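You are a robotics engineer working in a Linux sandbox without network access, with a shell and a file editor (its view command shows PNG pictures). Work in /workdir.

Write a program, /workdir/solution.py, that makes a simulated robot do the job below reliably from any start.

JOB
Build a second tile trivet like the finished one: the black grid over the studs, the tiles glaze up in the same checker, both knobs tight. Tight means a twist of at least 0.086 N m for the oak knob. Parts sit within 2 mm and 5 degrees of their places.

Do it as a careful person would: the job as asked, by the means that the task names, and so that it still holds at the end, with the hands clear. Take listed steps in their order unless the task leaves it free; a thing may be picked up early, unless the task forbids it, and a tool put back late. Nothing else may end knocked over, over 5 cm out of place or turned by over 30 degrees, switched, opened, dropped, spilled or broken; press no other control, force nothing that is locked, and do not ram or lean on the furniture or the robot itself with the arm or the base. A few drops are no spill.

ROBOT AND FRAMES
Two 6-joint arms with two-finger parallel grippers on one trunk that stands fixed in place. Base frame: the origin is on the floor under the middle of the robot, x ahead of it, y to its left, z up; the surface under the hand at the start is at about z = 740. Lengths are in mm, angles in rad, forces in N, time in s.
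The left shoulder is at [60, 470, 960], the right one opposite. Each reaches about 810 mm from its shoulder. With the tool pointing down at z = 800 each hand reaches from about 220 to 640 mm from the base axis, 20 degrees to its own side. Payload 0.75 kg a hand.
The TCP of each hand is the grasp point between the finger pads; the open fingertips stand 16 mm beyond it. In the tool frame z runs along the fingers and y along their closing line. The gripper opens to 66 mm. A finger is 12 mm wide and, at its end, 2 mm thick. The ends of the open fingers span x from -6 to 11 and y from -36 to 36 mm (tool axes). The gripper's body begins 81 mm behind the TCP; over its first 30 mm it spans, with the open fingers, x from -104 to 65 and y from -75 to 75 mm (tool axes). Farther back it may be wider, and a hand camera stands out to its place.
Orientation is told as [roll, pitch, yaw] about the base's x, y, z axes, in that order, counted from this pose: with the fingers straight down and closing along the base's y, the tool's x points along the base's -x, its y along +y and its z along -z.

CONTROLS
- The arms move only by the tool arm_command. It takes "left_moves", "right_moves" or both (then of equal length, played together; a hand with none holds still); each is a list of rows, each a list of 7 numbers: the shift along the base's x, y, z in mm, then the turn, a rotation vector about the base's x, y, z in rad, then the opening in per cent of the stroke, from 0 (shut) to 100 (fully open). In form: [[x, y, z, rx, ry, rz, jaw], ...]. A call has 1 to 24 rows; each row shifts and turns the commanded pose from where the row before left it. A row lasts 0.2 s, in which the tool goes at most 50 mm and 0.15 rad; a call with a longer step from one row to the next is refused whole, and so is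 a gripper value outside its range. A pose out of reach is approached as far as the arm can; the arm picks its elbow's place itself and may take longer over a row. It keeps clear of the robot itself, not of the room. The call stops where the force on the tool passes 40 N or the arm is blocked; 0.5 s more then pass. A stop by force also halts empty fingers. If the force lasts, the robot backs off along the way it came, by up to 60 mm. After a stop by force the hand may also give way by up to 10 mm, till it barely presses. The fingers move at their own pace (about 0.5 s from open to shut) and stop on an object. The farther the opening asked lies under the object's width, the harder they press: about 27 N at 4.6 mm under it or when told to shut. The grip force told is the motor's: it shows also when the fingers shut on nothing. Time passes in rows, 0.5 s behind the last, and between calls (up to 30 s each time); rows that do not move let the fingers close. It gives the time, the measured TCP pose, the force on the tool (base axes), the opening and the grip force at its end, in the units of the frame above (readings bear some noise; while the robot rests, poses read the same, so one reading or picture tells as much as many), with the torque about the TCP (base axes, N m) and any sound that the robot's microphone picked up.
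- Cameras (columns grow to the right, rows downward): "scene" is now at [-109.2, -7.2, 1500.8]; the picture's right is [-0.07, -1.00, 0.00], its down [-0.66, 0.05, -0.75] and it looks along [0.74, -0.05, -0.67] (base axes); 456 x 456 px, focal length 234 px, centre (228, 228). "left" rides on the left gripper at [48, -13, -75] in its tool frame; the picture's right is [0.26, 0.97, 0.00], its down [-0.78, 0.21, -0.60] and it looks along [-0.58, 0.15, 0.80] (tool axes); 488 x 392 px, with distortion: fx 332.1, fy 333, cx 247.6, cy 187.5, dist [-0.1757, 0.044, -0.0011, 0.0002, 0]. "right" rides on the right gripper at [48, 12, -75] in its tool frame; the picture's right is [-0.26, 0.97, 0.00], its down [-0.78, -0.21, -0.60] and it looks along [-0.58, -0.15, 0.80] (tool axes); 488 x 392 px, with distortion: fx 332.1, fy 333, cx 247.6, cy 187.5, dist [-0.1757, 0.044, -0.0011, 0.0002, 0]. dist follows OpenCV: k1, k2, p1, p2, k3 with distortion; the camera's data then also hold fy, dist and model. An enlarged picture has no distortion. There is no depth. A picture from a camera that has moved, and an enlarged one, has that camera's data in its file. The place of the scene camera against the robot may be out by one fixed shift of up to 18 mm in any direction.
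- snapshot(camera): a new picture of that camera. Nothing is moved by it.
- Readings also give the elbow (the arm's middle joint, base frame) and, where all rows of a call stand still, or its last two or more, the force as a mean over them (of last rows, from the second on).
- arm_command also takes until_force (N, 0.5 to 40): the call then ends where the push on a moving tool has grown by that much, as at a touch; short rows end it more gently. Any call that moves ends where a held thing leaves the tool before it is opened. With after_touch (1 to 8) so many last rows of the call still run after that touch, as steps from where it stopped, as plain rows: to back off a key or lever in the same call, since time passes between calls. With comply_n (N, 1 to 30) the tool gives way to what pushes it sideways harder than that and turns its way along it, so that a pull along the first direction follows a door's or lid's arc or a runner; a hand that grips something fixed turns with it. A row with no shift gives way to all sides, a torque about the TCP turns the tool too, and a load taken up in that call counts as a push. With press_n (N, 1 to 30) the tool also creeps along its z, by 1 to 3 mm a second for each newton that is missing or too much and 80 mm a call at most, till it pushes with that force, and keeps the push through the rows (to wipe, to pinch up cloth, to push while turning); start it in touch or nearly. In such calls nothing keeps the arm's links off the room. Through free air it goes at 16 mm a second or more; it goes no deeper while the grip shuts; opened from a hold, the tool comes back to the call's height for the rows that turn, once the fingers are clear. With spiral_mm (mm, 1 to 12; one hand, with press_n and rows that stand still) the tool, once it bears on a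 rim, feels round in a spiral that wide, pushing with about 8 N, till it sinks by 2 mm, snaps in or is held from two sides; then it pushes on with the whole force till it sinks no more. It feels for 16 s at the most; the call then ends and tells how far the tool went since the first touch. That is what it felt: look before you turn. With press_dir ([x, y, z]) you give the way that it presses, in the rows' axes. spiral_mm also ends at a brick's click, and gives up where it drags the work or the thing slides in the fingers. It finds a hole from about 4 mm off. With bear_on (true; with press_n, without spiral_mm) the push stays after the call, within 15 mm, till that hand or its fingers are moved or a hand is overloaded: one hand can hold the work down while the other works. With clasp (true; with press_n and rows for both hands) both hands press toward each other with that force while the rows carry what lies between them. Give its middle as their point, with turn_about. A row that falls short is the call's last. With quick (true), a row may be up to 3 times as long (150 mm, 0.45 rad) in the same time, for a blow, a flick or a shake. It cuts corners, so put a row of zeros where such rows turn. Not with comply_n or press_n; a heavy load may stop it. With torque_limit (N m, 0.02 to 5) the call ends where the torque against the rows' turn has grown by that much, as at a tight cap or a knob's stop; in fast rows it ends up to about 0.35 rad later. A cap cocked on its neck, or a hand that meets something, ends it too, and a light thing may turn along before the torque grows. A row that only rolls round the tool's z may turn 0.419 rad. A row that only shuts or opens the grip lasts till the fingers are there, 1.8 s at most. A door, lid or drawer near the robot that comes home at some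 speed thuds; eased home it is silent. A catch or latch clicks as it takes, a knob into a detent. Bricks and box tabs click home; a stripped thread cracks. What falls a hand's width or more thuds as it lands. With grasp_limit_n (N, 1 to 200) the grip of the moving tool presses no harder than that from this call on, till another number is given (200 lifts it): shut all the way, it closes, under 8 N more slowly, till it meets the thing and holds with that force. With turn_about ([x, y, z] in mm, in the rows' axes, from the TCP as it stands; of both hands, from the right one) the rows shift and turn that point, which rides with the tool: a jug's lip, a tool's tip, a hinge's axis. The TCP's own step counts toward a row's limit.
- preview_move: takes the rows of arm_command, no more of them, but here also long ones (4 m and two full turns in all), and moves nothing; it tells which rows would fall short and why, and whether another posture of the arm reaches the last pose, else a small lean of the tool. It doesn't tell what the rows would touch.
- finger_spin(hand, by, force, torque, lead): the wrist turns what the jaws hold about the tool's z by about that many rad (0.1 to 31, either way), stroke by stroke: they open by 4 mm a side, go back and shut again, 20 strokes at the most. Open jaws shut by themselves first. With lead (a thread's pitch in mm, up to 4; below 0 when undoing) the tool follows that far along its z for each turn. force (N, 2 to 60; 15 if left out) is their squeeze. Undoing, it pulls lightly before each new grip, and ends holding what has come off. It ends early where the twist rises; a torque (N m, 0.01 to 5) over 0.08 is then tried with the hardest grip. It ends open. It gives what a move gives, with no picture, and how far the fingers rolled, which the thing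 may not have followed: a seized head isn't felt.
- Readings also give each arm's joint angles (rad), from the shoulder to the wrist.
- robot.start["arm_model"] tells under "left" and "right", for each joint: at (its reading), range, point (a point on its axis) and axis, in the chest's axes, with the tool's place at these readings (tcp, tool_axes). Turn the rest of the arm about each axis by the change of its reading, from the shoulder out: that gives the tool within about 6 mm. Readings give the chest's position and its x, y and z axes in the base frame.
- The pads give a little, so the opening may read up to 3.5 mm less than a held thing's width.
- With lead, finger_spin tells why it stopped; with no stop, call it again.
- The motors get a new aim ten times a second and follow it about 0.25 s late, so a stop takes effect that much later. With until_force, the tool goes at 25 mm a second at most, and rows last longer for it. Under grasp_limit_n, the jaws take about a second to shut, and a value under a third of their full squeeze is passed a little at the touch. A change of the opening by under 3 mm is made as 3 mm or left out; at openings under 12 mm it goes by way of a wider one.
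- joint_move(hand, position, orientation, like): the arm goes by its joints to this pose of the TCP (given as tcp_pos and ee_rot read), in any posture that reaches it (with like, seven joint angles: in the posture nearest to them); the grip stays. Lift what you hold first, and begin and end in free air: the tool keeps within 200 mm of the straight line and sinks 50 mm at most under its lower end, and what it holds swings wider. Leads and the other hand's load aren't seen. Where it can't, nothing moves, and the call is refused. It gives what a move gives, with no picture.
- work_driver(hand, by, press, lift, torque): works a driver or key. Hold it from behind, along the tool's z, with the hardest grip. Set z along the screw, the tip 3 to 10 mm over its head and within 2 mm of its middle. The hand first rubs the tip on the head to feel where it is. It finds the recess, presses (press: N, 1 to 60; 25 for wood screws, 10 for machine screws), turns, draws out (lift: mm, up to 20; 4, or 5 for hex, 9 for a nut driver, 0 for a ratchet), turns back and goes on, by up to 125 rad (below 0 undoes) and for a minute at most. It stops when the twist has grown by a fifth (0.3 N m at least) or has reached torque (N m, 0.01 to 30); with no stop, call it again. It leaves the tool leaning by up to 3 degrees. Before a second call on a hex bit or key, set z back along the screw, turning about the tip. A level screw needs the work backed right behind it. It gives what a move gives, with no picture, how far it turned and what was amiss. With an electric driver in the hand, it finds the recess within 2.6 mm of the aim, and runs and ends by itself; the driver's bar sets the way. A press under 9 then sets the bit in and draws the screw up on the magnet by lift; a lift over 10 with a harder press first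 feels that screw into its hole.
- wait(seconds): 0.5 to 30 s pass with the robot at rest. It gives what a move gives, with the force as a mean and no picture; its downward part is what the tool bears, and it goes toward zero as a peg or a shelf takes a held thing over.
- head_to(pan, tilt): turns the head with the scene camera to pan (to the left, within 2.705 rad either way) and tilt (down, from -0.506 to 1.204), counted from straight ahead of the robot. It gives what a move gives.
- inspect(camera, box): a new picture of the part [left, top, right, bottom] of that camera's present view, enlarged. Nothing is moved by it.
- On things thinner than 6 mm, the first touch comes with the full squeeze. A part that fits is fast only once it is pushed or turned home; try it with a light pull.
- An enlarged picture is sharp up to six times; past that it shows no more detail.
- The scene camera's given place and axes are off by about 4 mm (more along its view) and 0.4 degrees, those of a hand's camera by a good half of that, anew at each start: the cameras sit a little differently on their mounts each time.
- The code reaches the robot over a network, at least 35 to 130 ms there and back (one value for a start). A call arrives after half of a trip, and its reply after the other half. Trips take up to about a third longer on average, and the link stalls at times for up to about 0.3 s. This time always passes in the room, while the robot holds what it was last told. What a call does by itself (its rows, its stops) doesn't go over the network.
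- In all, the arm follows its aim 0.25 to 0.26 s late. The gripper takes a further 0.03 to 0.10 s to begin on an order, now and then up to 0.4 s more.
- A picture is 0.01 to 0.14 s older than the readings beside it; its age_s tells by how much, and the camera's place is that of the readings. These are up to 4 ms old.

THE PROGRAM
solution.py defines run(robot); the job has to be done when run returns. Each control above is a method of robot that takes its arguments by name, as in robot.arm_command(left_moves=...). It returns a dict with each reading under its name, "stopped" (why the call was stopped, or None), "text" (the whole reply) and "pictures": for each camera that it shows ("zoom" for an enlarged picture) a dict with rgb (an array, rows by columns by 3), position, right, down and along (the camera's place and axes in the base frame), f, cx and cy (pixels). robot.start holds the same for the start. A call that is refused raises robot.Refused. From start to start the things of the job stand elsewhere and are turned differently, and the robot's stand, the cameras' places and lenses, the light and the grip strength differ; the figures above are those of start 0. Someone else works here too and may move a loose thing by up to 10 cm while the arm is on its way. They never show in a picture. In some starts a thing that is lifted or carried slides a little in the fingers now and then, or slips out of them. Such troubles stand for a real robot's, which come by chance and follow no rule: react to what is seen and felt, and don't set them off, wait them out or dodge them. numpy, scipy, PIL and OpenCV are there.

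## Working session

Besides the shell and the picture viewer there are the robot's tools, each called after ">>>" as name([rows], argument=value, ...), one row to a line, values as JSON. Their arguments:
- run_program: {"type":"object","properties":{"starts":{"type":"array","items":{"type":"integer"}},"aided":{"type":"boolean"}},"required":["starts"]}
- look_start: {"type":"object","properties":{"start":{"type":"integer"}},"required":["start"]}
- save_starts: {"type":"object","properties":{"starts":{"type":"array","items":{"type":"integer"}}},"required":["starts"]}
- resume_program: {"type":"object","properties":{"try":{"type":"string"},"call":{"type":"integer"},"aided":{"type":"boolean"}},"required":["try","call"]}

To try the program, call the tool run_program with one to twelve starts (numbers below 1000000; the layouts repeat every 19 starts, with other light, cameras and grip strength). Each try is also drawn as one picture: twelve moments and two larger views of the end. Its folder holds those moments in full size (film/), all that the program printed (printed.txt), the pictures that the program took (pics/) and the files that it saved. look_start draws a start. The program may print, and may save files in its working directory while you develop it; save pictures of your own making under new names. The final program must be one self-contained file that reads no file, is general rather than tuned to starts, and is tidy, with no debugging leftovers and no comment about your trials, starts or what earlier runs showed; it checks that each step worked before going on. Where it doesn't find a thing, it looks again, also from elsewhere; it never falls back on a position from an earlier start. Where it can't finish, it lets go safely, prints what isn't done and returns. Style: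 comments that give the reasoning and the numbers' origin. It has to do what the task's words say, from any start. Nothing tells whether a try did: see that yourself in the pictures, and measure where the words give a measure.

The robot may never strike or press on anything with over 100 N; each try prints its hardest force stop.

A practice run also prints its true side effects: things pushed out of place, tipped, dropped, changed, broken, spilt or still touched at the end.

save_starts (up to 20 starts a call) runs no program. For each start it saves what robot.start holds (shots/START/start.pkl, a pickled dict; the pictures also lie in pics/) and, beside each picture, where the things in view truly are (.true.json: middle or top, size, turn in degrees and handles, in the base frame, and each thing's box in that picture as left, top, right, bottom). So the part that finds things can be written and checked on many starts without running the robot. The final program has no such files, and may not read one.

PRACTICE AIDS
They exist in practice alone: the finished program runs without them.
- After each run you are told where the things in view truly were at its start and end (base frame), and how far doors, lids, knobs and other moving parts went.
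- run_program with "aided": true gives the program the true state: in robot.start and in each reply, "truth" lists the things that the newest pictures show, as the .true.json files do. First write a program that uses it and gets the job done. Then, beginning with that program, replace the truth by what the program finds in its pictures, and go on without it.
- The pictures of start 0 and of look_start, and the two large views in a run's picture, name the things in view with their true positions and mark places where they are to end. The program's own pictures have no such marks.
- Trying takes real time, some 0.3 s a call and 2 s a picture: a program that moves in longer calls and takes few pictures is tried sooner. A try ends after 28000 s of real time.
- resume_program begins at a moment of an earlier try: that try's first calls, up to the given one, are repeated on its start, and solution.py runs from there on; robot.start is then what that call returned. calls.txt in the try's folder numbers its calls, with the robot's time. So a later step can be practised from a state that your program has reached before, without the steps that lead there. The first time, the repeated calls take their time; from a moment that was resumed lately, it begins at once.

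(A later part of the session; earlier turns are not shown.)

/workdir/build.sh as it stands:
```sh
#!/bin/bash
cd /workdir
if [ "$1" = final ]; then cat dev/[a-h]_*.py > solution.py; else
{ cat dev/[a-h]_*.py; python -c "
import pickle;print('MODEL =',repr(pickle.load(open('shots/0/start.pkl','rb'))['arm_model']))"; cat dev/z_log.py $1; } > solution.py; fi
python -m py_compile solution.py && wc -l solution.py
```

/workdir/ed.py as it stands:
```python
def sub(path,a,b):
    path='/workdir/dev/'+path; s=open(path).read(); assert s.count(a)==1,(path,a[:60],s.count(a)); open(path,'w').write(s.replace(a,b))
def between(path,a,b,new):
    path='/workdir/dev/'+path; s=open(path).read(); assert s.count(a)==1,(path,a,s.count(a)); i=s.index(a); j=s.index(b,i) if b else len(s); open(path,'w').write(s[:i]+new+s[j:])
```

```bash
cd /workdir; cat dev/e_arm.py dev/g_grasp.py dev/z_log.py
```

```text
# ---------------------------------------------------------------- an arm

JOINTS = [0, 1, 3, 4, 5, 6]     # the readings list a seventh joint that never moves
OPEN, WRIST = 66.0, 200.0       # the jaws' stroke; from the wrist's middle to the TCP
# Friction lets each motor's aim move by about so much (rad) to either side before its joint follows.
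PLAY = np.array([2.5, 11.0, 7.0, 1.5, 1.5, 1.5]) / 1000
# Mid-way through that play, the aim lies about so far from the joint, which the arm's weight pulls down.
SAG = np.array([0.0, -15.0, -6.0, 0.0, 0.0, 0.0]) / 1000
# The share of a joint's error (rad) that changes with the posture.
PASSING = np.array([1.5, 2.5, 2.5, 3.0, 3.0, 3.0]) / 1000


class Trouble(Exception):
    """A step did not work."""


class Arm:
    """One arm with its gripper and camera. Poses are true ones, as far as the filter knows them."""

    def __init__(self, robot, belief, side):
        self.robot, self.belief, self.side = robot, belief, side
        model, chest = robot.start['arm_model'][side], np.array(robot.start['chest position'])
        self.zero, self.limits = np.array(model['at'])[JOINTS], np.array(model['range'])[JOINTS]
        self.pivots, self.axes = np.array(model['point'])[JOINTS] + chest, unit(np.array(model['axis'])[JOINTS])
        self.home = pose(model['tcp'] + chest, square_up(np.array(model['tool_axes']).T))
        self.steady, self.passing = np.zeros(6), np.zeros(6)
        self.span = belief.add(self, np.r_[[0.03] * 6, PASSING])
        self.joints = self.zero
        # The elbow is kept 0.4 rad short of straight, and the wrist bent, away from the singular postures.
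        self.usable = self.limits + (0.1, -0.1)
        self.usable[1, 1] += 0.06
        self.usable[2, 0], self.usable[4, 0] = 0.6, 0.25
        self.read(robot.start)
        self.aim, self.heading = self.joints.copy(), np.zeros(6)
        self.sag = SAG
        self.jaw = OPEN
        self.mount = inv(self.reading) @ View(robot.start['pictures'][side]).told
        self.camera = Body(belief, self.mount, [2.0] * 3 + [0.003] * 3, self)

    # ---- kinematics

    def forward(self, joints):
        """The tool's pose, and its twist for a turn of each joint."""
        T, axes, pivots = np.eye(4), [], []
        for axis, pivot, turn in zip(self.axes, self.pivots, rot(self.axes * (joints - self.zero)[:, None])):
            axes.append(T[:3, :3] @ axis)
            pivots.append(apply(T, pivot))
            T = T @ pose(pivot - turn @ pivot, turn)
        T = T @ self.home
        return T, np.hstack([np.cross(axes, T[:3, 3] - pivots), axes]).T

    def inverse(self, T, near):
        """The joints next to near that bring the tool to T; None where there are none."""
        joints = np.array(near, float)
        for _ in range(40):
            at, slope = self.forward(joints)
            step = np.linalg.lstsq(slope, twist_between(at, T), rcond=1e-7)[0]
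            joints += step * min(1.0, 0.4 / max(abs(step).max(), 1e-12))
            if abs(step).max() < 1e-5:
                return joints if norm(twist_between(at, T)) < 0.1 else None
        return None

    def posture(self, T):
        """The readings at which the tool truly stands at T, elbow up; None where it can't."""
        wrist = apply(T, -WRIST * UP) - self.pivots[1]
        if norm(wrist) > 600:
            return None
        seed = self.zero.copy()
        seed[0] += self.axes[0, 2] * wrap(bearing(wrist) - bearing(self.pivots[4] - self.pivots[1]))
        at, slope = self.forward(seed)
        seed[5] += slope[5, 5] * wrap(bearing(T[:3, 1]) - bearing(at[:3, 1]))
        joints = self.inverse(T, seed)
        if joints is None:
            return None
        joints = wrap(joints - self.offsets)
        return joints if self.margins(joints).min() > 0 else None

    def margins(self, joints):
        return np.minimum(joints - self.usable[:, 0], self.usable[:, 1] - joints)

    def strain(self, *poses):
        """How awkward the worst of these poses is: near 0 with room to spare, 1 at a limit."""
        worst = 0.0
        for T in poses:
            joints = self.posture(T)
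            if joints is None:
                return np.inf
            worst = max(worst, np.exp(-self.margins(joints) / 0.15).sum())
        return worst

    # ---- as a frame in the filter

    @property
    def offsets(self):
        return self.steady + self.passing

    @property
    def pose(self):
        return self.forward(self.joints + self.offsets)[0]

    @property
    def position(self):
        return self.pose[:3, 3]

    def correct(self, errors):
        self.steady, self.passing = self.steady + errors[:6], self.passing + errors[6:]

    def motion(self):
        T, slope = self.forward(self.joints + self.offsets)
        slope[:3] += skew(T[:3, 3]) @ slope[3:]
        motion = np.zeros((6, len(self.belief.cov)))
        motion[:, self.span] = np.hstack([slope, slope])
        return motion

    # ---- readings and pictures

    def read(self, reply):
        side = self.side
        self.width, self.force = reply[side + '_width'], np.array(reply[side + '_ft_force'])
        axes = Rotation.from_euler('xyz', reply[side + '_ee_rot']).as_matrix() @ FINGERS_DOWN
        self.take_reading(pose(reply[side + '_tcp_pos'], axes), np.array(reply[side + '_joint angles'])[JOINTS])

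    def take_reading(self, T, rough):
        # The pose is told more finely than the joints are.
        joints = self.inverse(T, rough)
        joints = rough if joints is None else joints
        way = norm(joints - self.joints)
        keep = np.exp(-way / 0.8 - 0.04 * min(1.0, way / 0.003))
        self.passing *= keep
        self.belief.blur(slice(self.span.start + 6, self.span.stop), PASSING * np.sqrt(1 - keep ** 2), keep)
        self.reading, self.joints = T, joints

    def look(self, calibrate=False):
        """A new picture, less what the fingers cover. To calibrate, the fingers place the camera first."""
        view = View(self.robot.snapshot(camera=self.side)['pictures'][self.side])
        self.take_reading(view.told @ inv(self.mount), self.joints)
        if calibrate:
            T, slope = self.belief.relation(self.camera, self)
            fitted, cov, support = match(view, fingers_shape(self.width), T, slope @ self.belief.cov @ slope.T, [])
            if support > 0.6:
                self.belief.measure(self.camera, self, fitted, cov)
        for side in (-1, 1):
            finger = [finger_section(self.width, side, back) for back in (0, 15, 30, 45, 55, 62)]
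            knuckle = [(x, side * (self.width / 2 + y), z) for x in (-25, 0, 27) for y in (4, 20, 45)
                       for z in (-30, -50)]
            for corners in (np.vstack(finger), knuckle):
                view.cover(apply(inv(self.camera.local), corners), 4)
        return view

    # ---- moving

    def send(self, twists, **options):
        """One call of the arm. Gives why it stopped, if it did."""
        rows = [[*map(float, twist), 100 * self.jaw / OPEN] for twist in twists]
        reply = self.robot.arm_command(**{self.side + '_moves': rows}, **options)
        self.read(reply)
        if reply['stopped'] or options:       # then the robot has set the motors' aim by itself
            self.aim, self.heading = self.joints + self.sag, np.zeros(6)
        return reply['stopped']

    def follow(self, way):
        """Run through postures, a row each. The aim leads each joint by its play, whichever way it turns."""
        aims, last = [], self.joints
        for joints in way:
            turning = abs(joints - last) > (0.0015 if len(way) == 1 else 0.0003)
            self.heading = np.where(turning, np.sign(joints - last), self.heading)
            lead = self.sag + self.heading * PLAY
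            if not aims:
                aims.append(np.where(turning, last + lead, self.aim))
            aims.append(np.where(turning, joints + lead, aims[-1]))
            last = np.where(turning, joints, last)
        poses = [self.forward(aim)[0] for aim in [self.aim] + aims]
        rows = [twist_between(a, b) for a, b in zip(poses, poses[1:])]
        self.aim = aims[-1]
        for first in range(0, len(rows), 24):
            stopped = self.send(rows[first:first + 24])
            if stopped:
                raise Trouble(f'the {self.side} arm stopped: {stopped}')

    def way_through(self, poses, pace):
        """Postures along straight lines through these poses, so many mm (or 1/300 rad) a row."""
        way, start, joints = [], self.pose, self.joints + self.offsets
        for T in poses:
            twist = twist_between(start, T)
            count = int(max(norm(twist[:3]), 300 * norm(twist[3:])) / pace) + 1
            for k in range(count):
                joints = self.inverse(nudged(start, twist * (k + 1) / count), joints)
                if joints is None or self.margins(joints - self.offsets).min() < -0.25:
                    raise Trouble(f'the {self.side} arm does not reach')
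                way.append(joints - self.offsets)
            start = T
        return way

    def push(self, poses, pace):
        """Go through poses that may lie inside things: the soft joints then press with 1.4 N a mm."""
        self.follow(self.way_through(poses, pace))

    def arrive(self, way):
        """Follow a way through free air, and learn from the miss how far the joints sag here."""
        moved = abs(way[-1] - self.joints) > 0.0015
        self.follow(way)
        self.sag = np.clip(self.sag + 0.6 * moved * (way[-1] - self.joints), -0.05, 0.05)

    def move(self, T, pace=25.0):
        self.arrive(self.way_through([T], pace))

    def settle(self, T, within, lever=40.0, tries=6):
        """Move to T again and again, till points so far from the fingers are within so many mm."""
        for attempt in range(tries + 1):
            miss = twist_between(self.pose @ pose(FINGERTIP), T @ pose(FINGERTIP))
            if max(norm(miss[:2]) + lever * abs(miss[5]), abs(miss[2]) / 1.5) < within:
                return True
            if attempt < tries:
                self.move(T, 12.0)
        return False

    def travel(self, T, height):
        """Rise till the TCP is at this height, swing over by the joints, and end at T or right above it."""
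        here, goal = self.pose, raised(T, max(0.0, height - T[2, 3]))
        start, end = raised(here, max(0.0, height - here[2, 3])), self.posture(goal)
        if end is None:
            raise Trouble(f'the {self.side} arm does not reach')
        way = self.way_through([start], 20.0)
        first = way[-1]
        sweep = self.forward(first)[1] @ (end - first)
        count = int(max(norm(sweep[:3]) / 22, norm(goal[:3, 3] - start[:3, 3]) / 22, abs(end - first).sum() / 0.11)) + 1
        for share in np.arange(1, count + 1) / count:
            joints = first + share * (end - first) + self.offsets
            at = self.forward(joints)[0]
            level = self.inverse(raised(at, (1 - share) * start[2, 3] + share * goal[2, 3] - at[2, 3]), joints)
            way.append((joints if level is None else level) - self.offsets)
        self.arrive(way)

    def grip(self, opening):
        self.jaw = opening
        self.send([np.zeros(6)])

    def relax(self):
        """Take back whatever push the motors' aim still holds."""
        aim = self.joints + self.sag
        twist = twist_between(self.forward(self.aim)[0], self.forward(aim)[0])
        self.aim, self.heading = aim, np.zeros(6)
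        self.send([twist / 2] * 2)

    def park(self):
        """Go up, and then to the arm's own side, out of the head camera's way."""
        spot = pose((300, np.sign(self.pivots[0, 1]) * 450, 1100), FINGERS_DOWN)
        if self.reading[2, 3] < TABLE + 150:
            self.send([np.r_[UP * 25, 0, 0, 0]] * int((TABLE + 175 - self.reading[2, 3]) / 25))
        if norm(self.reading[:3, 3] - spot[:3, 3]) > 30:
            like = np.zeros(7)
            like[JOINTS] = self.posture(spot)
            self.read(self.robot.joint_move(hand=self.side, position=spot[:3, 3].tolist(),
                                            orientation=[0.0, 0.0, 0.0], like=like.tolist()))
            self.aim, self.heading, self.sag = self.inverse(spot, self.joints), np.zeros(6), SAG


# ---------------------------------------------------------------- choosing a grasp
# A hold is the tool's pose in the frame of the part that it grips.

Plan = namedtuple('Plan', 'cost arm part hold goal')
TILTS = np.array([0.0, -0.17, 0.17, -0.34, 0.34, -0.5, 0.5])
WIDTHS = {PLINTH_SHAPE: TAB, GRID_SHAPE: PITCH - POCKET, KNOB_SHAPE: 2 * HEAD_RADIUS,
          **{shape: TILE for shape in TILE_SHAPES.values()}}


def hold_at(point, tilt):
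    """Fingertips at the point, closing along y and leaning toward +x, with the camera on the -x side."""
    return pose(point, rot(-LEFT * tilt) @ FINGERS_DOWN) @ pose(-FINGERTIP)


# The tips go half-way down a tile, which leaves them over the grid when it sits in its pocket.
TILE_HOLDS = [hold_at((0, 0, 6.5), tilt) for tilt in TILTS]
# The grid is pinched by a bar of its middle pocket, so that it hangs in balance.
GRID_HOLDS = [spun(turn) @ hold_at((0, side * PITCH / 2, -2), tilt)
              for turn in (0, QUARTER) for side in (-1, 1) for tilt in TILTS[:5]]
TAB_HOLDS = [spun(turn) @ hold_at((side * 106, 0, 7), tilt) for turn in (0, np.pi) for side in (-1, 1) for tilt in TILTS]
# To be turned, a knob has to lie on the tool's axis, with its head between the pads.
SPINNING_HOLD = pose((0, 0, 24), FINGERS_DOWN)
KNOB_HOLDS = [hold_at((0, 0, 21), tilt) @ pose(UP * 5) for tilt in TILTS]


def look_alikes(shape, T):
    """The poses that differ from T only by the shape's symmetry."""
    count = 12 if shape is KNOB_SHAPE else 4 if shape in TILE_SHAPES.values() else 2
    return [T @ spun(2 * np.pi * k / count) for k in range(count)]


def opening_for(shape):
    """7 mm of room for each finger."""
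    return min(OPEN, WIDTHS[shape] + 14)


def cheapest(options, cost):
    return min(((cost(option), option) for option in options), key=lambda entry: entry[0], default=(np.inf, None))


def effort(arm, T, opening, obstacles=()):
    """What it costs to come down to the tool pose T: awkward joints, a slanted view, things in the way."""
    cost = arm.strain(T, raised(T, 70))
    if cost == np.inf:
        return cost
    # The tool's x falls when the camera's side goes down, which gives a flat view of the work.
    cost += 1.5 * (1 - T[2, 2] ** 2) + 0.8 * max(0.0, -T[2, 0])
    fingers = np.vstack([finger_section(opening, side, back) for side in (-1, 1) for back in (0, 8, 16, 30)])
    body = apply(T, [(x, y, -81) for x in (-104, -20, 65) for y in (-75, 0, 75)])
    points = np.vstack([apply(T, fingers), body])
    for other in obstacles:
        cost += 4 * ramp(other.shape.gap(apply(inv(other.pose), points)), 4, -4)
    # Low over the table there are boards and cloths, and a wall stands beyond y = -650.
    return cost + 4 * ramp(body[:, 2].min() - TABLE, 35, 0) + 2 * ramp(abs(body[:, 1]).max(), 620, 660)


def plan_carry(arms, parts, holds, goals, obstacles):
    """The best way for one arm to take one of the parts to one of the goals; None if there is none."""
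    best, shape = Plan(8.0, *[None] * 4), parts[0].shape
    for arm in arms:
        now = arm.pose
        for hold in holds:
            put, goal = cheapest((T for goal in goals for T in look_alikes(shape, goal)),
                                 lambda T: effort(arm, T @ hold, WIDTHS[shape]))
            for part in parts:
                if put >= best.cost:
                    break
                near = [other for other in obstacles if 12 < norm(other.pose[:3, 3] - part.pose[:3, 3]) < 250]
                take, source = cheapest(look_alikes(shape, part.pose),
                                        lambda T: effort(arm, T @ hold, opening_for(shape), near)
                                        + 0.05 * norm(twist_between(now, T @ hold)[3:]))
                if put + take < best.cost:
                    best = Plan(put + take, arm, part._replace(pose=source), hold, goal)
    return best if best.arm else None




# ================= development harness
import time, traceback, functools, pickle
np.set_printoptions(suppress=True, linewidth=200, precision=2)
LOG = dict(depth=0, clock=0, calls=0, n=0, view=None, im=None, truth=None)
LINES = []; DUMP = []
def say(*a): LINES.append(f"{LOG['calls']:4d} {LOG['clock']:5.0f} " + '  ' * LOG['depth'] + ' '.join(str(x) for x in a))
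def show(T): return f"{T[:3,3].round(1)} yaw{np.degrees(yaw_of(T)):.1f} tilt{np.degrees(tilt_of(T)):.1f}"
def name(s): return {PLINTH_SHAPE:'plinth',GRID_SHAPE:'grid',KNOB_SHAPE:'knob',TILE_SHAPES['green']:'green',TILE_SHAPES['cream']:'cream'}.get(s,'?')
class Spy:
    def __init__(s, robot):
        s.r = robot; s.Refused = robot.Refused; s.start = dict(robot.start); LOG['truth'] = s.start.get('truth')
        if 'arm_model' not in s.start or 'left' not in s.start.get('pictures', {}):
            s.start = dict(robot.wait(seconds=2)); s.start['arm_model'] = MODEL
            s.start['pictures'] = {h: robot.snapshot(camera=h)['pictures'][h] for h in ('left', 'right')}
    def __getattr__(s, n):
        def f(**k):
            r = getattr(s.r, n)(**k); LOG['calls'] += 1; LOG['clock'] = r.get('clock', LOG['clock'])
            if r.get('truth'): LOG['truth'] = r['truth']
            if r.get('stopped') or n == 'finger_spin' or any(x in k for x in ('press_n', 'until_force', 'torque_limit')) or 'sound' in r['text']:
                t = [l for l in r['text'].split('\n') if not l.startswith(('left_', 'right_', 'chest', 'head', 'clock'))]
                say('>>', n, r.get('stopped'), ' | '.join(t)[:500])
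            return r
        return f
def flush():
    if LOG['im'] is not None: cv2.imwrite(f"d{LOG['n']:04d}.jpg", LOG['im'], [cv2.IMWRITE_JPEG_QUALITY, 85])
    LOG['im'] = LOG['view'] = None
def paint(view, shape, T, others, ok):
    if LOG['view'] is not view:
        flush(); LOG['view'] = view; LOG['n'] = LOG['calls']; LOG['im'] = view.colour.clip(0, 255).astype(np.uint8)[..., ::-1].copy()
    o = Outline(view, shape, T, others)
    if len(o.pixels):
        for u, f in zip(o.pixels, sample(view.free, o.pixels[:, None], cv2.INTER_NEAREST)[:, 0]):
            if f: cv2.circle(LOG['im'], (int(u[0] * 16), int(u[1] * 16)), 10, (255, 0, 255) if ok else (0, 0, 255), -1, cv2.LINE_AA, 4)
def wrap_method(cls, n, before=None, after=None):
    f = getattr(cls, n)
    def g(s, *a, **k):
        if before: say(n, before(s, *a, **k))
        LOG['depth'] += bool(before)
        try: r = f(s, *a, **k)
        finally: LOG['depth'] -= bool(before)
        if after: say(n + ':', after(s, r, *a, **k))
        return r
    setattr(cls, n, g)
_see = Body.see
def see(s, view, camera, others=(), needed=0.55):
    if view.lens is not None:
        T, sl = s.belief.relation(camera, s); DUMP.append(dict(kind='held' if isinstance(s.parent, Arm) else 'see', n=LOG['calls'], free=np.packbits(view.free), eye=camera.pose, shape=name(s.shape), T=T, spread=sl @ s.belief.cov @ sl.T, others=[(name(o.shape), o.pose) for o in others if o is not s]))
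    T0 = inv(camera.pose) @ s.pose; ok = _see(s, view, camera, others, needed); T = inv(camera.pose) @ s.pose; d = twist_between(T0, T)
    paint(view, s.shape, T, [(o.shape, inv(camera.pose) @ o.pose) for o in others if o is not s], ok)
    say(f"see {name(s.shape)} {s.support:.2f} d{norm(d[:3]):.1f}/{np.degrees(norm(d[3:])):.1f}", show(s.pose) if not isinstance(s.parent, Arm) else 'held ' + show(inv(s.local)))
    return ok
Body.see = see
_bs = best_stance
def best_stance(view, eye, shape, middle, others=()):
    r = _bs(view, eye, shape, middle, others)
    if view.lens is not None: DUMP.append(dict(kind='stance', n=LOG['calls'], free=np.packbits(view.free), eye=eye, shape=name(shape), middle=middle, others=[(name(o.shape), o.pose) for o in others], out=r.pose))
    paint(view, shape, inv(eye) @ r.pose, [(o.shape, inv(eye) @ o.pose) for o in others], r.support > .6)
    if view.lens is not None: say(f"stance {name(shape)} {r.support:.2f} off{(middle_of(r)-middle).round(1)}", show(r.pose))
    return r
def miss(a, T):
    m = twist_between(T @ pose(FINGERTIP), a.pose @ pose(FINGERTIP)); return f"miss{m[:3].round(1)} {np.degrees(m[3:]).round(1)} F{a.force.round(0)}"
wrap_method(Arm, 'settle', None, lambda s, r, T, *a: f"{r} " + miss(s, T))
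wrap_method(Arm, 'push', None, lambda s, r, P, *a: miss(s, P[-1]))
wrap_method(Arm, 'travel', None, lambda s, r, T, h: f"{s.side} " + miss(s, raised(T, max(0, h - T[2, 3]))))
wrap_method(Arm, 'grip', None, lambda s, r, o: f"{o:.0f} -> {s.width}")
wrap_method(Job, 'take_stock', lambda s: '', lambda s, r: f"edge {s.survey.edge} on {s.grid_on} filled {len(s.filled)} loose " + ' '.join(f"{name(p.shape)[0]}{p.pose[:3,3].round().astype(int)}{p.support:.2f}" for p in s.loose))
wrap_method(Job, 'grab', lambda s, arm, body, hold: f"{arm.side} {name(body.shape)} tilt{np.degrees(np.arcsin(-(body.pose@hold)[2,0])):.0f} q{arm.joints}")
wrap_method(Job, 'release', lambda s, *a: 'at ' + show(s.held.part.pose))
for _n in ('drag', 'lay_grid', 'set_tile', 'screw_knob', 'set_down', 'slide_in', 'thread_grid'):
    wrap_method(Job, _n, lambda s, *a: (f"cost {a[0].cost:.1f} to " + show(a[0].goal[-1]) if isinstance(a[0], Plan) else str(a[0])[:12]) if a else '')
_Trouble = Trouble.__init__
Trouble.__init__ = lambda s, m: (say('TROUBLE', m), _Trouble(s, m))[1]
_run = run
def run(robot):
    t = time.process_time()
    try: _run(Spy(robot))
    except Exception: say('EXC', traceback.format_exc()[-500:])
    pickle.dump(DUMP, open('dump.pkl', 'wb')); flush(); say('cpu', round(time.process_time() - t)); open('log.txt', 'w').write('\n'.join(LINES) + '\n')
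    print('\n'.join(l[:110] for l in LINES if 'EXC' in l or 'cpu' in l)[-700:])
```

```bash
cd /workdir; cat dev/c_view.py dev/f_survey.py
```

```text
# ---------------------------------------------------------------- pictures

class View:
    """One picture with its lens."""

    def __init__(self, picture):
        axes = np.array([picture['right'], picture['down'], picture['along']]).T
        self.told = pose(picture['position'], square_up(axes))
        self.focal = np.array([picture['f'], picture.get('fy', picture['f'])])
        self.centre = np.array([picture['cx'], picture['cy']]) - 0.5   # OpenCV counts from pixel middles
        self.lens = picture.get('dist')
        self.colour = cv2.GaussianBlur(picture['rgb'].astype(np.float32), (0, 0), 0.7)
        self.log = np.log(self.colour + 10)     # the 10 keeps the grain of black things small
        self.free = np.zeros(self.colour.shape[:2], np.uint8)
        self.free[3:-3, 3:-3] = 1

    def pixels(self, points):
        depth = np.maximum(points[..., 2], 1.0)
        x, y = points[..., 0] / depth, points[..., 1] / depth
        if self.lens is not None:
            k1, k2, p1, p2, k3 = self.lens
            r = x * x + y * y
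            gain = 1 + r * (k1 + r * (k2 + r * k3))
            x, y = (x * gain + 2 * p1 * x * y + p2 * (r + 2 * x * x),
                    y * gain + 2 * p2 * x * y + p1 * (r + 2 * y * y))
        return np.clip(np.stack([x, y], -1) * self.focal + self.centre, -9000, 9000)

    def cover(self, points, margin):
        """Leave out what a convex thing with these corners covers."""
        hull = cv2.convexHull(self.pixels(points).round().astype(np.int32))
        cv2.fillConvexPoly(self.free, hull, 0)
        cv2.polylines(self.free, [hull], True, 0, 2 * margin)


def sample(image, pixels, method=cv2.INTER_LINEAR):
    """The image at a table of pixels."""
    return cv2.remap(image, pixels.astype(np.float32), None, method, borderMode=cv2.BORDER_REPLICATE)


def difference(step):
    """The size of a step in colour. Hue counts more than brightness, which shadows change too."""
    grey = step.mean(-1, keepdims=True)
    return norm(grey + 2.5 * (step - grey))


class Outline:
    """What a camera should see of a shape that stands at the pose T in the camera's frame."""

    def __init__(self, view, shape, T, others):
        eye = inv(T)[:3, 3]
        points, tangent, out, rim, own = shape.outline(eye)
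        shown = ~shape.hides(points, eye, own)
        for other, place in others:
            into = inv(place) @ T
            shown &= ~other.hides(apply(into, points), apply(into, eye))
        self.lever, tangent, out = (v[shown] @ T[:3, :3].T for v in (points, tangent, out))
        self.rim = rim[shown]
        points = self.lever + T[:3, 3]
        self.pixels = view.pixels(points)
        lens = np.stack([view.pixels(points + 0.01 * way) - self.pixels for way in np.eye(3)], -1) / 0.01
        self.tangent = unit(np.einsum('nij,nj->ni', lens, tangent))
        self.normal = self.tangent @ [[0, 1], [-1, 0]]
        self.normal *= np.sign(np.einsum('ni,nij,nj->n', self.normal, lens, out))[:, None]
        pull = np.einsum('ni,nij->nj', self.normal, lens)
        self.slope = np.c_[pull, np.cross(self.lever, pull)]   # pixels outward per unit of twist


def contrast(view, shape, pixels, normal, rim, reach):
    """For each trial (a row of pixels), how well its edges part the shape from its surroundings."""
    low = np.clip(pixels.min((0, 1)) - 3 * reach, 0, np.array(view.free.shape[::-1]) - 1).astype(int)
    high = np.maximum(pixels.max((0, 1)) + 3 * reach, low + 1).astype(int)
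    image = view.log[low[1]:high[1], low[0]:high[0]]
    image = cv2.GaussianBlur(image if shape.tint is None else image @ np.float32(shape.tint), (0, 0), reach / 3)
    step = sample(image, pixels - low - reach * normal) - sample(image, pixels - low + reach * normal)
    score = np.tanh(difference(step) / 0.2) if shape.tint is None else np.tanh(step / 0.4) * rim
    return (score * sample(view.free, pixels, cv2.INTER_NEAREST)).mean(1)


def search(view, shape, T, spread, others):
    """A rough pose: try many poses within the spread, keep the best, narrow down, and repeat."""
    random = np.random.default_rng(0)
    root = np.linalg.cholesky(spread)
    mean, width = np.zeros(6), 1.3 * np.eye(6)
    for _ in range(12):
        centre = nudged(T, root @ mean)
        seen = Outline(view, shape, centre, others)
        if len(seen.pixels) < 8:
            break
        doubt = np.median(norm(seen.slope @ root @ width))
        if doubt < 1.0:
            break
        trials = mean + random.standard_normal((500, 6)) @ width.T
        twists = (trials - mean) @ root.T
        few = slice(None, None, 1 + len(seen.pixels) // 160)
        points = seen.lever[few] @ rot(-twists[:, 3:]) + (centre[:3, 3] + twists[:, :3])[:, None]
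        reach = np.clip(0.7 * doubt, 2.0, max(2.0, 0.3 * shape.narrowest * view.focal[0] / T[2, 3]))
        score = contrast(view, shape, view.pixels(points), seen.normal[few], seen.rim[few], reach)
        best = trials[np.argsort(0.004 * dot(trials, trials) - score)[:30]]
        mean, width = best.mean(0), np.linalg.cholesky(np.cov(best.T) + 0.05 * width @ width.T)
    return nudged(T, root @ mean)


def find_edges(view, shape, seen, reach):
    """Along each sample's normal: how far off the likeliest edge lies, and how much it counts."""
    steps = np.arange(-2 * reach - 1, 2 * reach + 1.1, 0.5)
    line = seen.pixels[:, None] + steps[:, None] * seen.normal[:, None]
    profile = sum(sample(view.colour, line + k * seen.tangent[:, None], cv2.INTER_CUBIC)
                  for k in (-3, -1.5, 0, 1.5, 3)) / 5
    strength = difference(profile[:, 2:] - profile[:, :-2])
    before, here, after = strength[:, :-2], strength[:, 1:-1], strength[:, 2:]
    # Grain makes steps of about 2 levels a pixel; from 10 on an edge is a plain one.
    worth = (here >= before) * (here > after) * here ** 2 / (here ** 2 + 6.0 ** 2)
    if shape.tint is not None:
        tinted = np.log(np.maximum(profile, 0) + 10) @ shape.tint
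        # The tint falls across the shape's outline, but hardly across a shadow's.
        worth *= np.where(seen.rim[:, None], np.clip((tinted[:, :-4] - tinted[:, 4:]) / 0.05, 0.2, 1.0), 1.0)
    rows = np.arange(len(worth))
    k = (worth * np.exp(-0.5 * (steps[2:-2] / reach) ** 2)).argmax(1)
    a, b, c = before[rows, k], here[rows, k], after[rows, k]
    offset = steps[k + 2] + np.clip(0.25 * (a - c) / np.minimum(a - 2 * b + c, -1e-6), -0.25, 0.25)
    free = sample(view.free, seen.pixels[:, None], cv2.INTER_NEAREST)[:, 0] > 0
    return offset, worth[rows, k] * free, free


def match(view, shape, T, spread, others):
    """Fit a shape's edges to a picture, starting from the pose T with the covariance spread.

    Gives the pose, its covariance and the share of the outline in view that lies on edges.
    """
    fitted, prior = search(view, shape, T, spread, others), np.linalg.inv(spread)
    for reach in (3.0, 3.0, 2.0, 1.5, 1.5):
        seen = Outline(view, shape, fitted, others)
        if len(seen.pixels) < 12:
            return T, spread, 0.0
        offset, worth, free = find_edges(view, shape, seen, reach)
        if free.sum() < 12:
            return T, spread, 0.0
        # A crease is a soft change of shade, less sure than a silhouette. Samples on one edge share
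        # their errors, so that many of them count as about 30 with half a pixel of noise each.
        weight = np.where(seen.rim, 1.0, 0.25) * free
        trust = worth * weight * min(1.0, 30 / free.sum()) / 0.5 ** 2
        twist, back = np.zeros(6), twist_between(fitted, T)
        for _ in range(4):
            miss = offset - seen.slope @ twist
            weighted = seen.slope.T * (trust / (1 + (miss / (0.4 * reach)) ** 2))
            information = weighted @ seen.slope + prior
            twist = np.linalg.solve(information, weighted @ offset + prior @ back)
        fitted = nudged(fitted, twist)
    support = np.average(np.minimum(2 * worth, 1) * (abs(miss) < 1.0), weights=weight)
    return fitted, np.linalg.inv(information), support


Sighting = namedtuple('Sighting', 'shape pose support')


def try_pose(view, eye, shape, T, sigmas, others=()):
    """Match a shape near the pose T in the picture of a camera at eye; all in the base frame."""
    into = inv(eye)
    turn = np.kron(np.eye(2), into[:3, :3])
    fitted, _, support = match(view, shape, into @ T, turn @ np.diag(np.square(sigmas)) @ turn.T,
                               [(other.shape, into @ other.pose) for other in others])
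    return Sighting(shape, eye @ fitted, support)


def best_stance(view, eye, shape, middle, others=()):
    """Find how a tile or knob stands whose middle is known to about 5 mm."""
    if shape is KNOB_SHAPE:
        # Upright is by far the likeliest; upside down it rocks on its dome; else it lies on its side.
        height = KNOB_TOP
        groups = [([np.eye(3)], 0.005, 0.01, 0.18), ([rot(AHEAD * np.pi)], 0.1, 0.01, 0.03),
                  ([rot(UP * k * QUARTER / 2) @ rot(AHEAD * QUARTER) for k in range(8)], 0.15, 0.25, 0.0)]
    else:
        # A tile lies flat, or leans from a board down to the table by about 0.3 rad.
        height, yaws = TILE_TOP, [rot(UP * k * QUARTER / 3) for k in range(3)]
        groups = [(yaws, 0.005, 0.2, 0.07), ([yaw @ rot(0.3 * side) for yaw in yaws for side in SIDES], 0.1, 0.2, 0.0)]
    tries = []
    for stances, tilt, yaw, favour in groups:
        for axes in stances:
            seen = try_pose(view, eye, shape, pose(middle, axes) @ pose(-UP * height / 2), lying(4, yaw, 4, tilt), others)
            if tilt_of(seen.pose) >= 0.6 * tilt_of(pose(axes=axes)):      # else it is an earlier stance again
                tries.append((seen.support + favour, seen))
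        score, best = max(tries, key=lambda entry: entry[0])
        if score > 0.93:
            break
    return best


def middle_of(part):
    return apply(part.pose, UP * (KNOB_TOP if part.shape is KNOB_SHAPE else TILE_TOP) / 2)


# ---------------------------------------------------------------- the table, seen from the head

CELL = 2.0      # mm, of the plan views; they span all that the arms reach and the finished trivet
PLAN = np.stack(np.meshgrid(np.arange(170, 940, CELL), np.arange(-720, 660, CELL), indexing='ij'), -1)


def ramp(value, low, high):
    return np.clip((value - low) / (high - low), 0, 1).astype(np.float32)


def plate_gap(T, points):
    """How far points lie outside the outline of a plinth or grid at T, seen from above."""
    local = abs((points[..., :2] - T[:2, 3]) @ rot(UP * yaw_of(T))[:2, :2])
    return np.minimum((local - BODY / 2).max(-1), (local - (LENGTH / 2, TAB / 2)).max(-1))


def pocket_pose(T, pocket):
    return T @ pose((PITCH * pocket[0], PITCH * pocket[1], 0))


def peaks(score, least, apart):
    """The cells of the plan that beat all others within so many mm, the best first."""
    left, found = np.where(score > least, score, 0), []
    while left.max() > 0 and len(found) < 40:
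        found.append(np.unravel_index(left.argmax(), left.shape))
        left[norm(PLAN - PLAN[found[-1]]) < apart] = 0
    return found


def distinct(sightings):
    """The best first, and without second finds of one part."""
    kept = []
    for seen in sorted(sightings, key=lambda seen: -seen.support):
        if all(norm(middle_of(seen) - middle_of(other)) > 22 for other in kept):
            kept.append(seen)
    return kept


def patch(radius):
    """The points of a square of cells round the origin."""
    steps = np.arange(-radius, radius + 1, CELL)
    return np.stack(np.meshgrid(steps, steps, indexing='ij'), -1)


def stands_out(image, inside, outside):
    kernel = inside / inside.sum() - outside / outside.sum()
    return cv2.filter2D(image, -1, kernel.astype(np.float32))


class Survey:
    """What one wide, sharp picture of the head camera shows.

    Colours count as logarithms against the table's grey. On that scale green less blue is 1.05 for
    the plinth, 0.85 for a knob and 0.35 for a board; green less red is 0.4 for a green tile; the
    grid's brightness is -1.8, and a cream tile differs from the table by 0.1 at the most.
    """

    def __init__(self, view, camera):
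        self.view, self.camera = view, camera
        middle = self.plan(view.log, 0)[(abs(PLAN - (510, 0)) < (190, 500)).all(-1)]
        grey = np.median(middle[middle[:, 2] >= np.percentile(middle[:, 2], 55)], 0)
        self.log = view.log - grey
        self.orange, self.green = self.log @ np.float32(ORANGE), self.log @ np.float32(GREEN)
        self.bright = self.log[..., 1].copy()
        orange, green, bright = (self.plan(cv2.GaussianBlur(image, (0, 0), 1.5), 0)
                                 for image in (self.orange, self.green, self.bright))
        self.bare = (abs(orange) < 0.18) & (abs(green) < 0.12) & (bright > -0.7)
        # The table begins where most of the strip ahead of the robot has its colour for 20 mm on end.
        share = (self.bare & (bright > -0.2))[:, abs(PLAN[0, :, 1]) < 300].mean(1)
        self.edge = PLAN[np.argmax(np.minimum.reduce([share[k:k - 10] for k in range(10)]) > 0.5), 0, 0]

    def pixels(self, points):
        return self.view.pixels(apply(inv(self.camera.pose), points))

    def plan(self, image, height):
        """The image as seen from above, true for what lies so high over the table."""
        return sample(image, self.pixels(np.dstack([PLAN, np.full(PLAN.shape[:2], TABLE + height)])))

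    def colour_at(self, T, height, radius=10):
        """Which glaze fills a square so high over the pose T; None for neither."""
        pixels = self.pixels(apply(T @ pose(UP * height), np.pad(patch(radius), ((0, 0), (0, 0), (0, 1)))))
        orange, green, bright = (sample(image, pixels) for image in (self.orange, self.green, self.bright))
        if np.mean((green > 0.15) & (bright > -1.3) & (orange > -0.15)) > 0.8:
            return 'green'
        return 'cream' if np.mean((abs(orange) < 0.22) & (abs(green) < 0.12) & (bright > -0.5)) > 0.85 else None

    def plates(self, likeness, height, pockets, least):
        """Rough poses at which the outline of a plinth or grid fits a colour, the best first."""
        image, points, yaws = self.plan(likeness, height), patch(150), np.radians(np.arange(0, 180, 4))
        scores = []
        for yaw in yaws:
            local = points @ rot(UP * yaw)[:2, :2]
            gap = plate_gap(np.eye(4), local)
            hole = pockets & (abs(wrap(local, PITCH)).max(-1) < POCKET / 2) & (abs(local).max(-1) < BODY / 2)
            scores.append(stands_out(image, (gap < 0) & ~hole, hole | (abs(gap - 12) < 8)))
        return [flat_pose(*PLAN[cell], TABLE, yaws[np.argmax([score[cell] for score in scores])])
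                for cell in peaks(np.max(scores, 0), least, 150)]

    def plinths(self):
        return self.plates(ramp(self.orange, 0.5, 0.75), PLINTH_TOP / 2, False, 0.55)

    def grids(self):
        return self.plates(ramp(self.bright, -0.9, -1.4), RAILS + GRID_TOP / 2, True, 0.35)

    def candidates(self, score, least, taken):
        """The peaks of a score that lie on the table and off the plates in taken (pose, margin)."""
        score[PLAN[..., 0] < self.edge] = 0
        for T, margin in taken:
            score[plate_gap(T, PLAN) < margin] = 0
        return [PLAN[cell] for cell in peaks(score, least, 28)]

    def tiles(self, taken):
        # Cream is a little brighter or a little yellower than the bare table round it.
        smooth = cv2.GaussianBlur(self.log, (0, 0), 1.5)
        warm, bare = self.plan(smooth @ np.float32([1.0, 0.0, -0.6]), 18), self.bare.astype(np.float32)
        table = self.plan(smooth @ np.float32([1.0, 0.0, -0.6]), 0)
        warm -= cv2.GaussianBlur(table * bare, (0, 0), 25) / (cv2.GaussianBlur(bare, (0, 0), 25) + 0.01)
        orange, green = (self.plan(smooth @ np.float32(tint), 18) for tint in (ORANGE, GREEN))
        likeness = {'green': ramp(green, 0.1, 0.25),
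                    'cream': (0.5 + 0.5 * ramp(warm, 0.01, 0.04)) * ramp(orange, 0.25, 0.18) * ramp(abs(green), 0.15, 0.08)}
        distance, found, least = norm(patch(44)), [], {'green': 0.5, 'cream': 0.68}
        for colour, image in likeness.items():
            score = stands_out(image, distance < 17, abs(distance - 36) < 7)
            for spot in self.candidates(score, 0.3, taken):
                if self.colour_at(flat_pose(*spot, TABLE, 0), 18) == colour:
                    seen = best_stance(self.view, self.camera.pose, TILE_SHAPES[colour], np.r_[spot, TABLE + 14])
                    if (seen.support > least[colour] and tilt_of(seen.pose) < 0.55 and 2 < middle_of(seen)[2] - TABLE < 32
                            and self.colour_at(seen.pose, TILE_TOP, 16) == colour):
                        found.append(seen)
        return distinct(found)

    def knobs(self, taken):
        distance = norm(patch(40))
        score = stands_out(self.plan(ramp(self.orange, 0.5, 0.75), 22), distance < 15, abs(distance - 33) < 6)
        found = [best_stance(self.view, self.camera.pose, KNOB_SHAPE, np.r_[spot, TABLE + 20])
                 for spot in self.candidates(score, 0.55, taken)]
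        return distinct(seen for seen in found if seen.support > 0.6)

    def room(self, plinth, tiles):
        """For each cell, how far off the nearest thing but the plinth is (below 0 inside one)."""
        bare, eye = self.bare | (PLAN[..., 0] < self.edge + 6), self.camera.position
        for height in np.linspace(0, PLINTH_TOP + TILE_TOP, 5):      # the plinth hides some table behind it
            bare |= plate_gap(plinth, PLAN + (eye[:2] - PLAN) * height / (eye[2] - TABLE)) < 5
        bare = cv2.morphologyEx(bare.astype(np.uint8), cv2.MORPH_CLOSE, np.ones((4, 4), np.uint8))
        for tile in tiles:
            bare[norm(PLAN - tile.pose[:2, 3]) < 0.65 * TILE] = 0
        gaps = [cv2.distanceTransform(side, cv2.DIST_L2, 5) * CELL for side in (bare, 1 - bare)]
        return gaps[0] - gaps[1]


def joined(pieces):
    """Pictures side by side, each brought to the exposure of the one before."""
    whole = pieces[0].astype(np.float32)
    for piece in pieces[1:]:
        gain = np.median((whole[:, -3:].mean(1) + 1) / (piece[:, :3].mean(1) + 1), 0)
        whole = np.hstack([whole, piece * gain.astype(np.float32)])
    return whole


class Head:
    """The scene camera. It is aimed once, so that its errors stay the same."""

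    def __init__(self, robot, belief):
        self.robot = robot
        robot.head_to(pan=0.0, tilt=0.95)       # puts the near half of the table mid-picture
        self.wide = View(robot.snapshot(camera='scene')['pictures']['scene'])
        self.camera = Body(belief, self.wide.told, [10.0] * 3 + [0.007] * 3)

    def look(self, points, focal):
        """A picture that holds these points, pieced together from enlarged ones of this focal length."""
        size = len(self.wide.colour)
        side = max(int(size * self.wide.focal[0] / focal), size // 6)
        pixels = np.clip(self.wide.pixels(apply(inv(self.camera.pose), points)), 0, size)
        counts = np.clip(np.ceil(np.ptp(pixels, axis=0) / side), 1, size // side).astype(int)
        left, top = np.clip((pixels.min(0) + pixels.max(0) - counts * side) / 2, 0, size - counts * side)
        pieces = [[self.robot.inspect(camera='scene', box=[u, v, u + side, v + side])['pictures']['zoom']
                   for u in range(int(left), int(left) + counts[0] * side, side)]
                  for v in range(int(top), int(top) + counts[1] * side, side)]
        rows = [joined([piece['rgb'] for piece in row]).swapaxes(0, 1) for row in pieces]
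        return View(dict(pieces[0][0], rgb=joined(rows).swapaxes(0, 1)))

    def survey(self):
        corners = [(*PLAN[i, j], TABLE) for i in (0, -1) for j in (0, -1)]
        return Survey(self.look(corners, 900), self.camera)
```

```bash
cd /workdir; python - <<'E'
from ed import *
sub('z_log.py',"lambda s, r, T, *a: f\"{r} \"","lambda s, r, T, *a, **k: f\"{r} \"")
sub('z_log.py',"lambda s, *a: 'at '","lambda s, *a, **k: 'at '")
E
./build.sh; sed -n '/lay_grid/,$p' runs/014_start10/log.txt | cut -c1-330 | head -50
```

```text
1669 solution.py
  37    53 lay_grid 
  39    71   travel: right miss[-3.  -0.2 -2. ] [-0.2  0.2  0.2] F[ -4. -12.  -2.]
  40    71   see plinth 0.97 d16.9/5.3 [350.5  96.5 739.9] yaw91.2 tilt0.1
  41    75   travel: right miss[ 2.3 -1.1 -1.3] [-0.  -0.1 -0.3] F[ -8. -13.   1.]
  42    75   see plinth 0.91 d0.9/0.3 [350.6  96.6 739.9] yaw91.3 tilt0.1
  44    84   travel: right miss[ 0.4  0.3 -2.4] [ 0.1 -0.2  0. ] F[-2. -5.  2.]
  45    84   see plinth 1.00 d1.5/0.1 [350.8  96.5 739.9] yaw91.3 tilt0.1
  47    92   travel: right miss[ 0.4  0.  -0.6] [-0.1  0.1  0.3] F[10.  6. -3.]
  48    92   see grid 0.79 d5.1/0.4 [ 413.1 -192.9  761.5] yaw93.1 tilt0.1
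  50    94   see grid 0.96 d1.1/0.2 [ 413.5 -192.8  761.6] yaw93.1 tilt0.1
  50    94   grab right grid tilt-19 q[0.53 0.44 1.95 0.53 0.65 1.74]
  52    96     settle: True miss[1.3 0.1 0.6] [ 0.2 -0.1 -0.4] F[1. 2. 4.]
  53    97     grip: 0 -> 14.5
  56   107   travel: right miss[-2.4 -1.1 -2. ] [-0.2  0.3  0.4] F[ -6. -13.   0.]
  57   107   see grid 0.97 d1.3/0.2 held [-8.1 28.1 11.8] yaw-0.3 tilt160.1
  63   113   settle: True miss[-0.2 -0.1 -1.2] [ 0.  -0.1 -0. ] F[ 8. 13. -5.]
  64   113   see grid 0.98 d0.0/0.0 held [-8.2 28.1 11.8] yaw-0.3 tilt160.1
  64   113   settle: True miss[-0.3  0.1  0.5] [ 0.2 -0.  -0.1] F[ 8. 13. -5.]
  65   113   see grid 0.95 d1.4/0.3 held [-8.2 28.  11.8] yaw-0.3 tilt160.2
  65   113   see plinth 1.00 d0.5/0.0 [351.2  95.2 739.9] yaw91.4 tilt0.1
  71   120   settle: False miss[ 0.6 -0.2  0.7] [-0.1 -0.2 -0.3] F[-0.  0. -6.]
  71   120   thread_grid [[ 1.   -0. 
  72   121     push: miss[1.8 1.7 5.6] [ 0.5 -0.5 -0.2] F[-3. -4.  2.]
  73   139     >> arm_command stopped in row 2 (right hand): it sank and bears again, or is held from two sides; the commanded pose is now the measured one right joints allow a turn about the tool's z of: [0.524, -5.585] | the right tool went since the first touch: [0.2, -8.9, -9.2] | stopped in row 2 (right hand): it sank and b
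  73   139   release at [354.1  90.5 768.7] yaw93.0 tilt1.8
  74   140     grip: 29 -> 28.7
  77   145   take_stock 
  85   145     see grid 0.97 d23.2/5.1 [355.   91.2 767.6] yaw93.2 tilt4.3
  85   145     see plinth 0.97 d3.0/1.5 [351.9  91.3 740. ] yaw91.8 tilt0.1
  85   145   take_stock: edge 248.0 on False filled 0 loose c[453 360 746]1.00 c[330 303 743]0.96 c[444 286 747]0.93 g[387 442 745]0.90 g[461 435 745]0.87 g[536 428 746]0.87 g[380 368 745]0.85 g[528 353 746]0.85 c[556 275 747]0.78 k[ 334 -421  736]0.94 k[ 355 -333  739]0.90
  85   145   TROUBLE the grid is not over the studs
  85   145 take_stock 
  93   145   see grid 0.96 d22.9/5.1 [355.1  91.1 767.4] yaw93.3 tilt4.3
  93   145   see plinth 0.95 d3.1/1.4 [352.8  91.1 740. ] yaw91.8 tilt0.1
  93   145 take_stock: edge 248.0 on False filled 0 loose c[453 359 747]1.00 c[445 285 747]0.93 c[326 300 746]0.89 g[388 442 745]0.88 g[529 353 746]0.87 g[462 435 745]0.87 g[536 427 745]0.86 g[380 367 745]0.85 c[556 275 747]0.80 k[ 335 -422  736]0.94 k[ 356 -333  739]0.90
  93   145 lay_grid 
  95   175   travel: left miss[-1.   0.4 -0.6] [ 0.2  0.1 -0.3] F[-4.  5.  1.]
  96   175   see plinth 0.00 d0.0/0.0 [352.8  91.1 740. ] yaw91.8 tilt0.1
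  96   175   see plinth 0.86 d3.8/1.3 [354.3  94.2 740. ] yaw93.1 tilt0.1
  97   177   travel: left miss[-0.2  0.7 -1.9] [0.3 0.3 0. ] F[ 10. -11.  -3.]
  98   177   see grid 0.97 d2.5/0.5 [355.   90.7 768.9] yaw93.2 tilt4.4
 100   179   see grid 0.85 d0.6/0.2 [355.   90.6 769.2] yaw93.2 tilt4.5
 100   179   grab left grid tilt0 q[0.83 0.54 1.67 0.11 0.85 0.91]
 101   180     settle: True miss[0.8 0.6 2.1] [-0.2 -0.3  0. ] F[ 1. -1.  4.]
 102   181     grip: 0 -> 14.5
 104   185   travel: left miss[-0.   0.4  1.5] [-0.2 -0.4 -0.1] F[-8. 10. -1.]
 105   185   see grid 0.98 d0.6/0.3 held [28.2 -4.  15.2] yaw89.9 tilt179.6
 110   190   settle: True miss[ 0.3 -0.3 -0.3] [ 0.   0.1 -0. ] F[-0. -1. -6.]
 111   190   see grid 0.96 d0.0/0.0 held [28.2 -4.  15.3] yaw89.9 tilt179.6
 112   192   settle: True miss[ 0.6 -0.3  1.3] [ 0.1  0.1 -0.2] F[ 1. -1.  2.]
```

```bash
cd /workdir; sed -n '/lay_grid/,/take_stock:/p' runs/014_start5/log.txt | cut -c1-330 | head -40; sed -n '/lay_grid/,/take_stock:/p' runs/014_start2/log.txt | cut -c1-330 | tail -22;  cat ed.py
```

```text
  37    52 lay_grid 
  38    68   travel: right miss[-0.5 -2.4 -0.2] [-0.1  0.2 -0. ] F[-4. -7. -1.]
  39    68   see plinth 0.95 d9.0/2.5 [343.    6.9 740.1] yaw91.4 tilt0.0
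  40    71   travel: right miss[-0.7  0.2  0.1] [-0.3 -0.1 -0.3] F[-6. -9.  1.]
  41    71   see plinth 0.92 d2.8/0.3 [344.2   8.  740.1] yaw91.6 tilt0.0
  43    78   travel: right miss[-0.4  2.1 -1. ] [0.3 0.2 0.3] F[ -8. -13.  -1.]
  44    78   see plinth 0.90 d1.4/0.3 [344.4   8.1 740.1] yaw91.6 tilt0.0
  46    88   travel: right miss[ 0.2  0.2 -2. ] [-0.1  0.2  0.5] F[11.  6. -2.]
  47    88   see grid 0.96 d3.3/0.2 [ 420.1 -282.2  761.5] yaw89.6 tilt0.0
  49    90   see grid 0.97 d0.5/0.1 [ 420.1 -282.1  761.5] yaw89.5 tilt0.0
  49    90   grab right grid tilt0 q[0.53 0.5  1.77 0.02 0.89 0.57]
  50    91     settle: True miss[0.  0.6 1.6] [ 0.  -0.2 -0.2] F[0. 0. 3.]
  51    92     grip: 0 -> 14.5
  54   104   travel: right miss[ 0.2  0.2 -2.1] [ 0.2  0.3 -0.2] F[ -8. -13.  -2.]
  55   104   see grid 0.66 d2.5/2.7 held [28.5 -2.1 18.2] yaw90.3 tilt177.3
  61   110   settle: False miss[-1.2 -0.8 -0.1] [-0.3  0.2 -0.1] F[ 8. 12. -7.]
  62   110   see grid 0.64 d0.2/0.2 held [28.6 -2.  18.4] yaw90.3 tilt177.2
  68   117   settle: False miss[-1.2 -1.9 -1.4] [-0.5  0.3  0.2] F[ 6. 10. -6.]
  69   117   see grid 0.84 d2.5/1.1 held [28.7 -2.1 18.1] yaw90.1 tilt177.7
  69   117   see plinth 0.97 d0.3/0.2 [344.9   6.4 740.2] yaw91.7 tilt0.1
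  75   123   settle: False miss[ 0.4 -1.3 -0.5] [-0.2  0.1 -0. ] F[ 4.  6. -8.]
  75   123   thread_grid [[-1.    0. 
  76   124     push: miss[-0.4 -1.5  1.3] [ 0.1  0.2 -0.1] F[-0. -0.  1.]
  77   142     >> arm_command None right joints allow a turn about the tool's z of: [5.236, -0.873] | the right tool went since the first touch: [-2.7, -1.1, -0.1]
  77   142   release at [342.7   6.2 760.5] yaw-87.5 tilt2.2
  78   143     grip: 29 -> 27.8
  81   149   take_stock 
  89   149     see grid 0.97 d2.0/0.1 [339.5   0.1 762. ] yaw92.0 tilt0.1
  89   149     see plinth 0.89 d2.8/0.2 [341.8  -1.5 740. ] yaw92.1 tilt0.0
  89   149   take_stock: edge 252.0 on True filled 0 loose c[343 224 747]1.00 c[451 300 747]0.97 c[455 224 748]0.95 g[345 375 748]0.90 g[522 381 746]0.83 g[447 375 747]0.80 g[378 295 746]0.77 c[571 241 745]0.71 g[527 306 746]0.69 k[ 497 -455  738]0.95 k[ 298 -368  738]0.93
  43   104   see grid 0.96 d0.8/0.3 [ 386.2 -378.9  761.3] yaw90.2 tilt0.1
  45   106   see grid 0.99 d0.7/0.1 [ 386.6 -378.3  761.4] yaw90.1 tilt0.1
  45   106   grab right grid tilt0 q[ 0.36  0.34  2.08 -0.01  0.75  0.37]
  47   109     settle: True miss[-0.1 -0.  -0. ] [-0.2  0.2  0.2] F[-6. -3.  4.]
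  48   110     grip: 0 -> 14.6
  51   121   travel: right miss[-0.7 -1.5 -2.8] [-0.3  0.1 -0.2] F[ -7. -10.  -1.]
  52   121   see grid 0.73 d0.7/0.3 held [28.3 -3.7 13.1] yaw90.1 tilt179.5
  54   123   settle: True miss[-0.7  0.1 -1.3] [0.  0.2 0. ] F[ -7. -10.   1.]
  55   123   see grid 0.71 d0.2/0.1 held [28.3 -3.6 13.2] yaw90.0 tilt179.6
  57   125   settle: True miss[ 0.3 -0.2 -0.9] [ 0.1  0.1 -0.1] F[-7. -9.  0.]
  58   125   see grid 0.99 d2.6/0.5 held [28.2 -3.6 13.3] yaw90.1 tilt179.7
  58   125   see plinth 1.00 d0.3/0.2 [349.7 -67.9 739.9] yaw89.1 tilt0.1
  64   131   settle: True miss[-0.3  0.2 -0.5] [-0.2 -0.2  0. ] F[-1. -0. -8.]
  64   131   thread_grid [[-1.    0. 
  65   132     push: miss[-1.2 -0.7  1.6] [ 0.  -0.1  0.1] F[1. 1. 1.]
  66   150     >> arm_command None right joints allow a turn about the tool's z of: [5.236, -0.698] | the right tool went since the first touch: [1.3, -2.6, 0.2]
  66   150   release at [349.8 -70.4 763.9] yaw-90.0 tilt2.1
  67   151     grip: 29 -> 27.7
  70   157   take_stock 
  78   157     see grid 0.99 d0.8/1.1 [348.6 -74.2 761. ] yaw89.1 tilt0.0
  78   157     see plinth 1.00 d1.9/0.2 [350.1 -74.2 740.1] yaw89.3 tilt0.0
  78   157   take_stock: edge 258.0 on True filled 0 loose c[465 115 748]1.00 c[567 126 748]0.97 c[359 107 739]0.93 g[365 259 747]0.91 c[466 190 745]0.88 g[464 264 746]0.83 g[393 188 743]0.83 g[542 191 745]0.83 g[540 266 746]0.79 k[ 479 -575  739]0.93 k[ 320 -516  739]0.92
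def sub(path,a,b):
    path='/workdir/dev/'+path; s=open(path).read(); assert s.count(a)==1,(path,a[:60],s.count(a)); open(path,'w').write(s.replace(a,b))
def between(path,a,b,new):
    path='/workdir/dev/'+path; s=open(path).read(); assert s.count(a)==1,(path,a,s.count(a)); i=s.index(a); j=s.index(b,i) if b else len(s); open(path,'w').write(s[:i]+new+s[j:])
```

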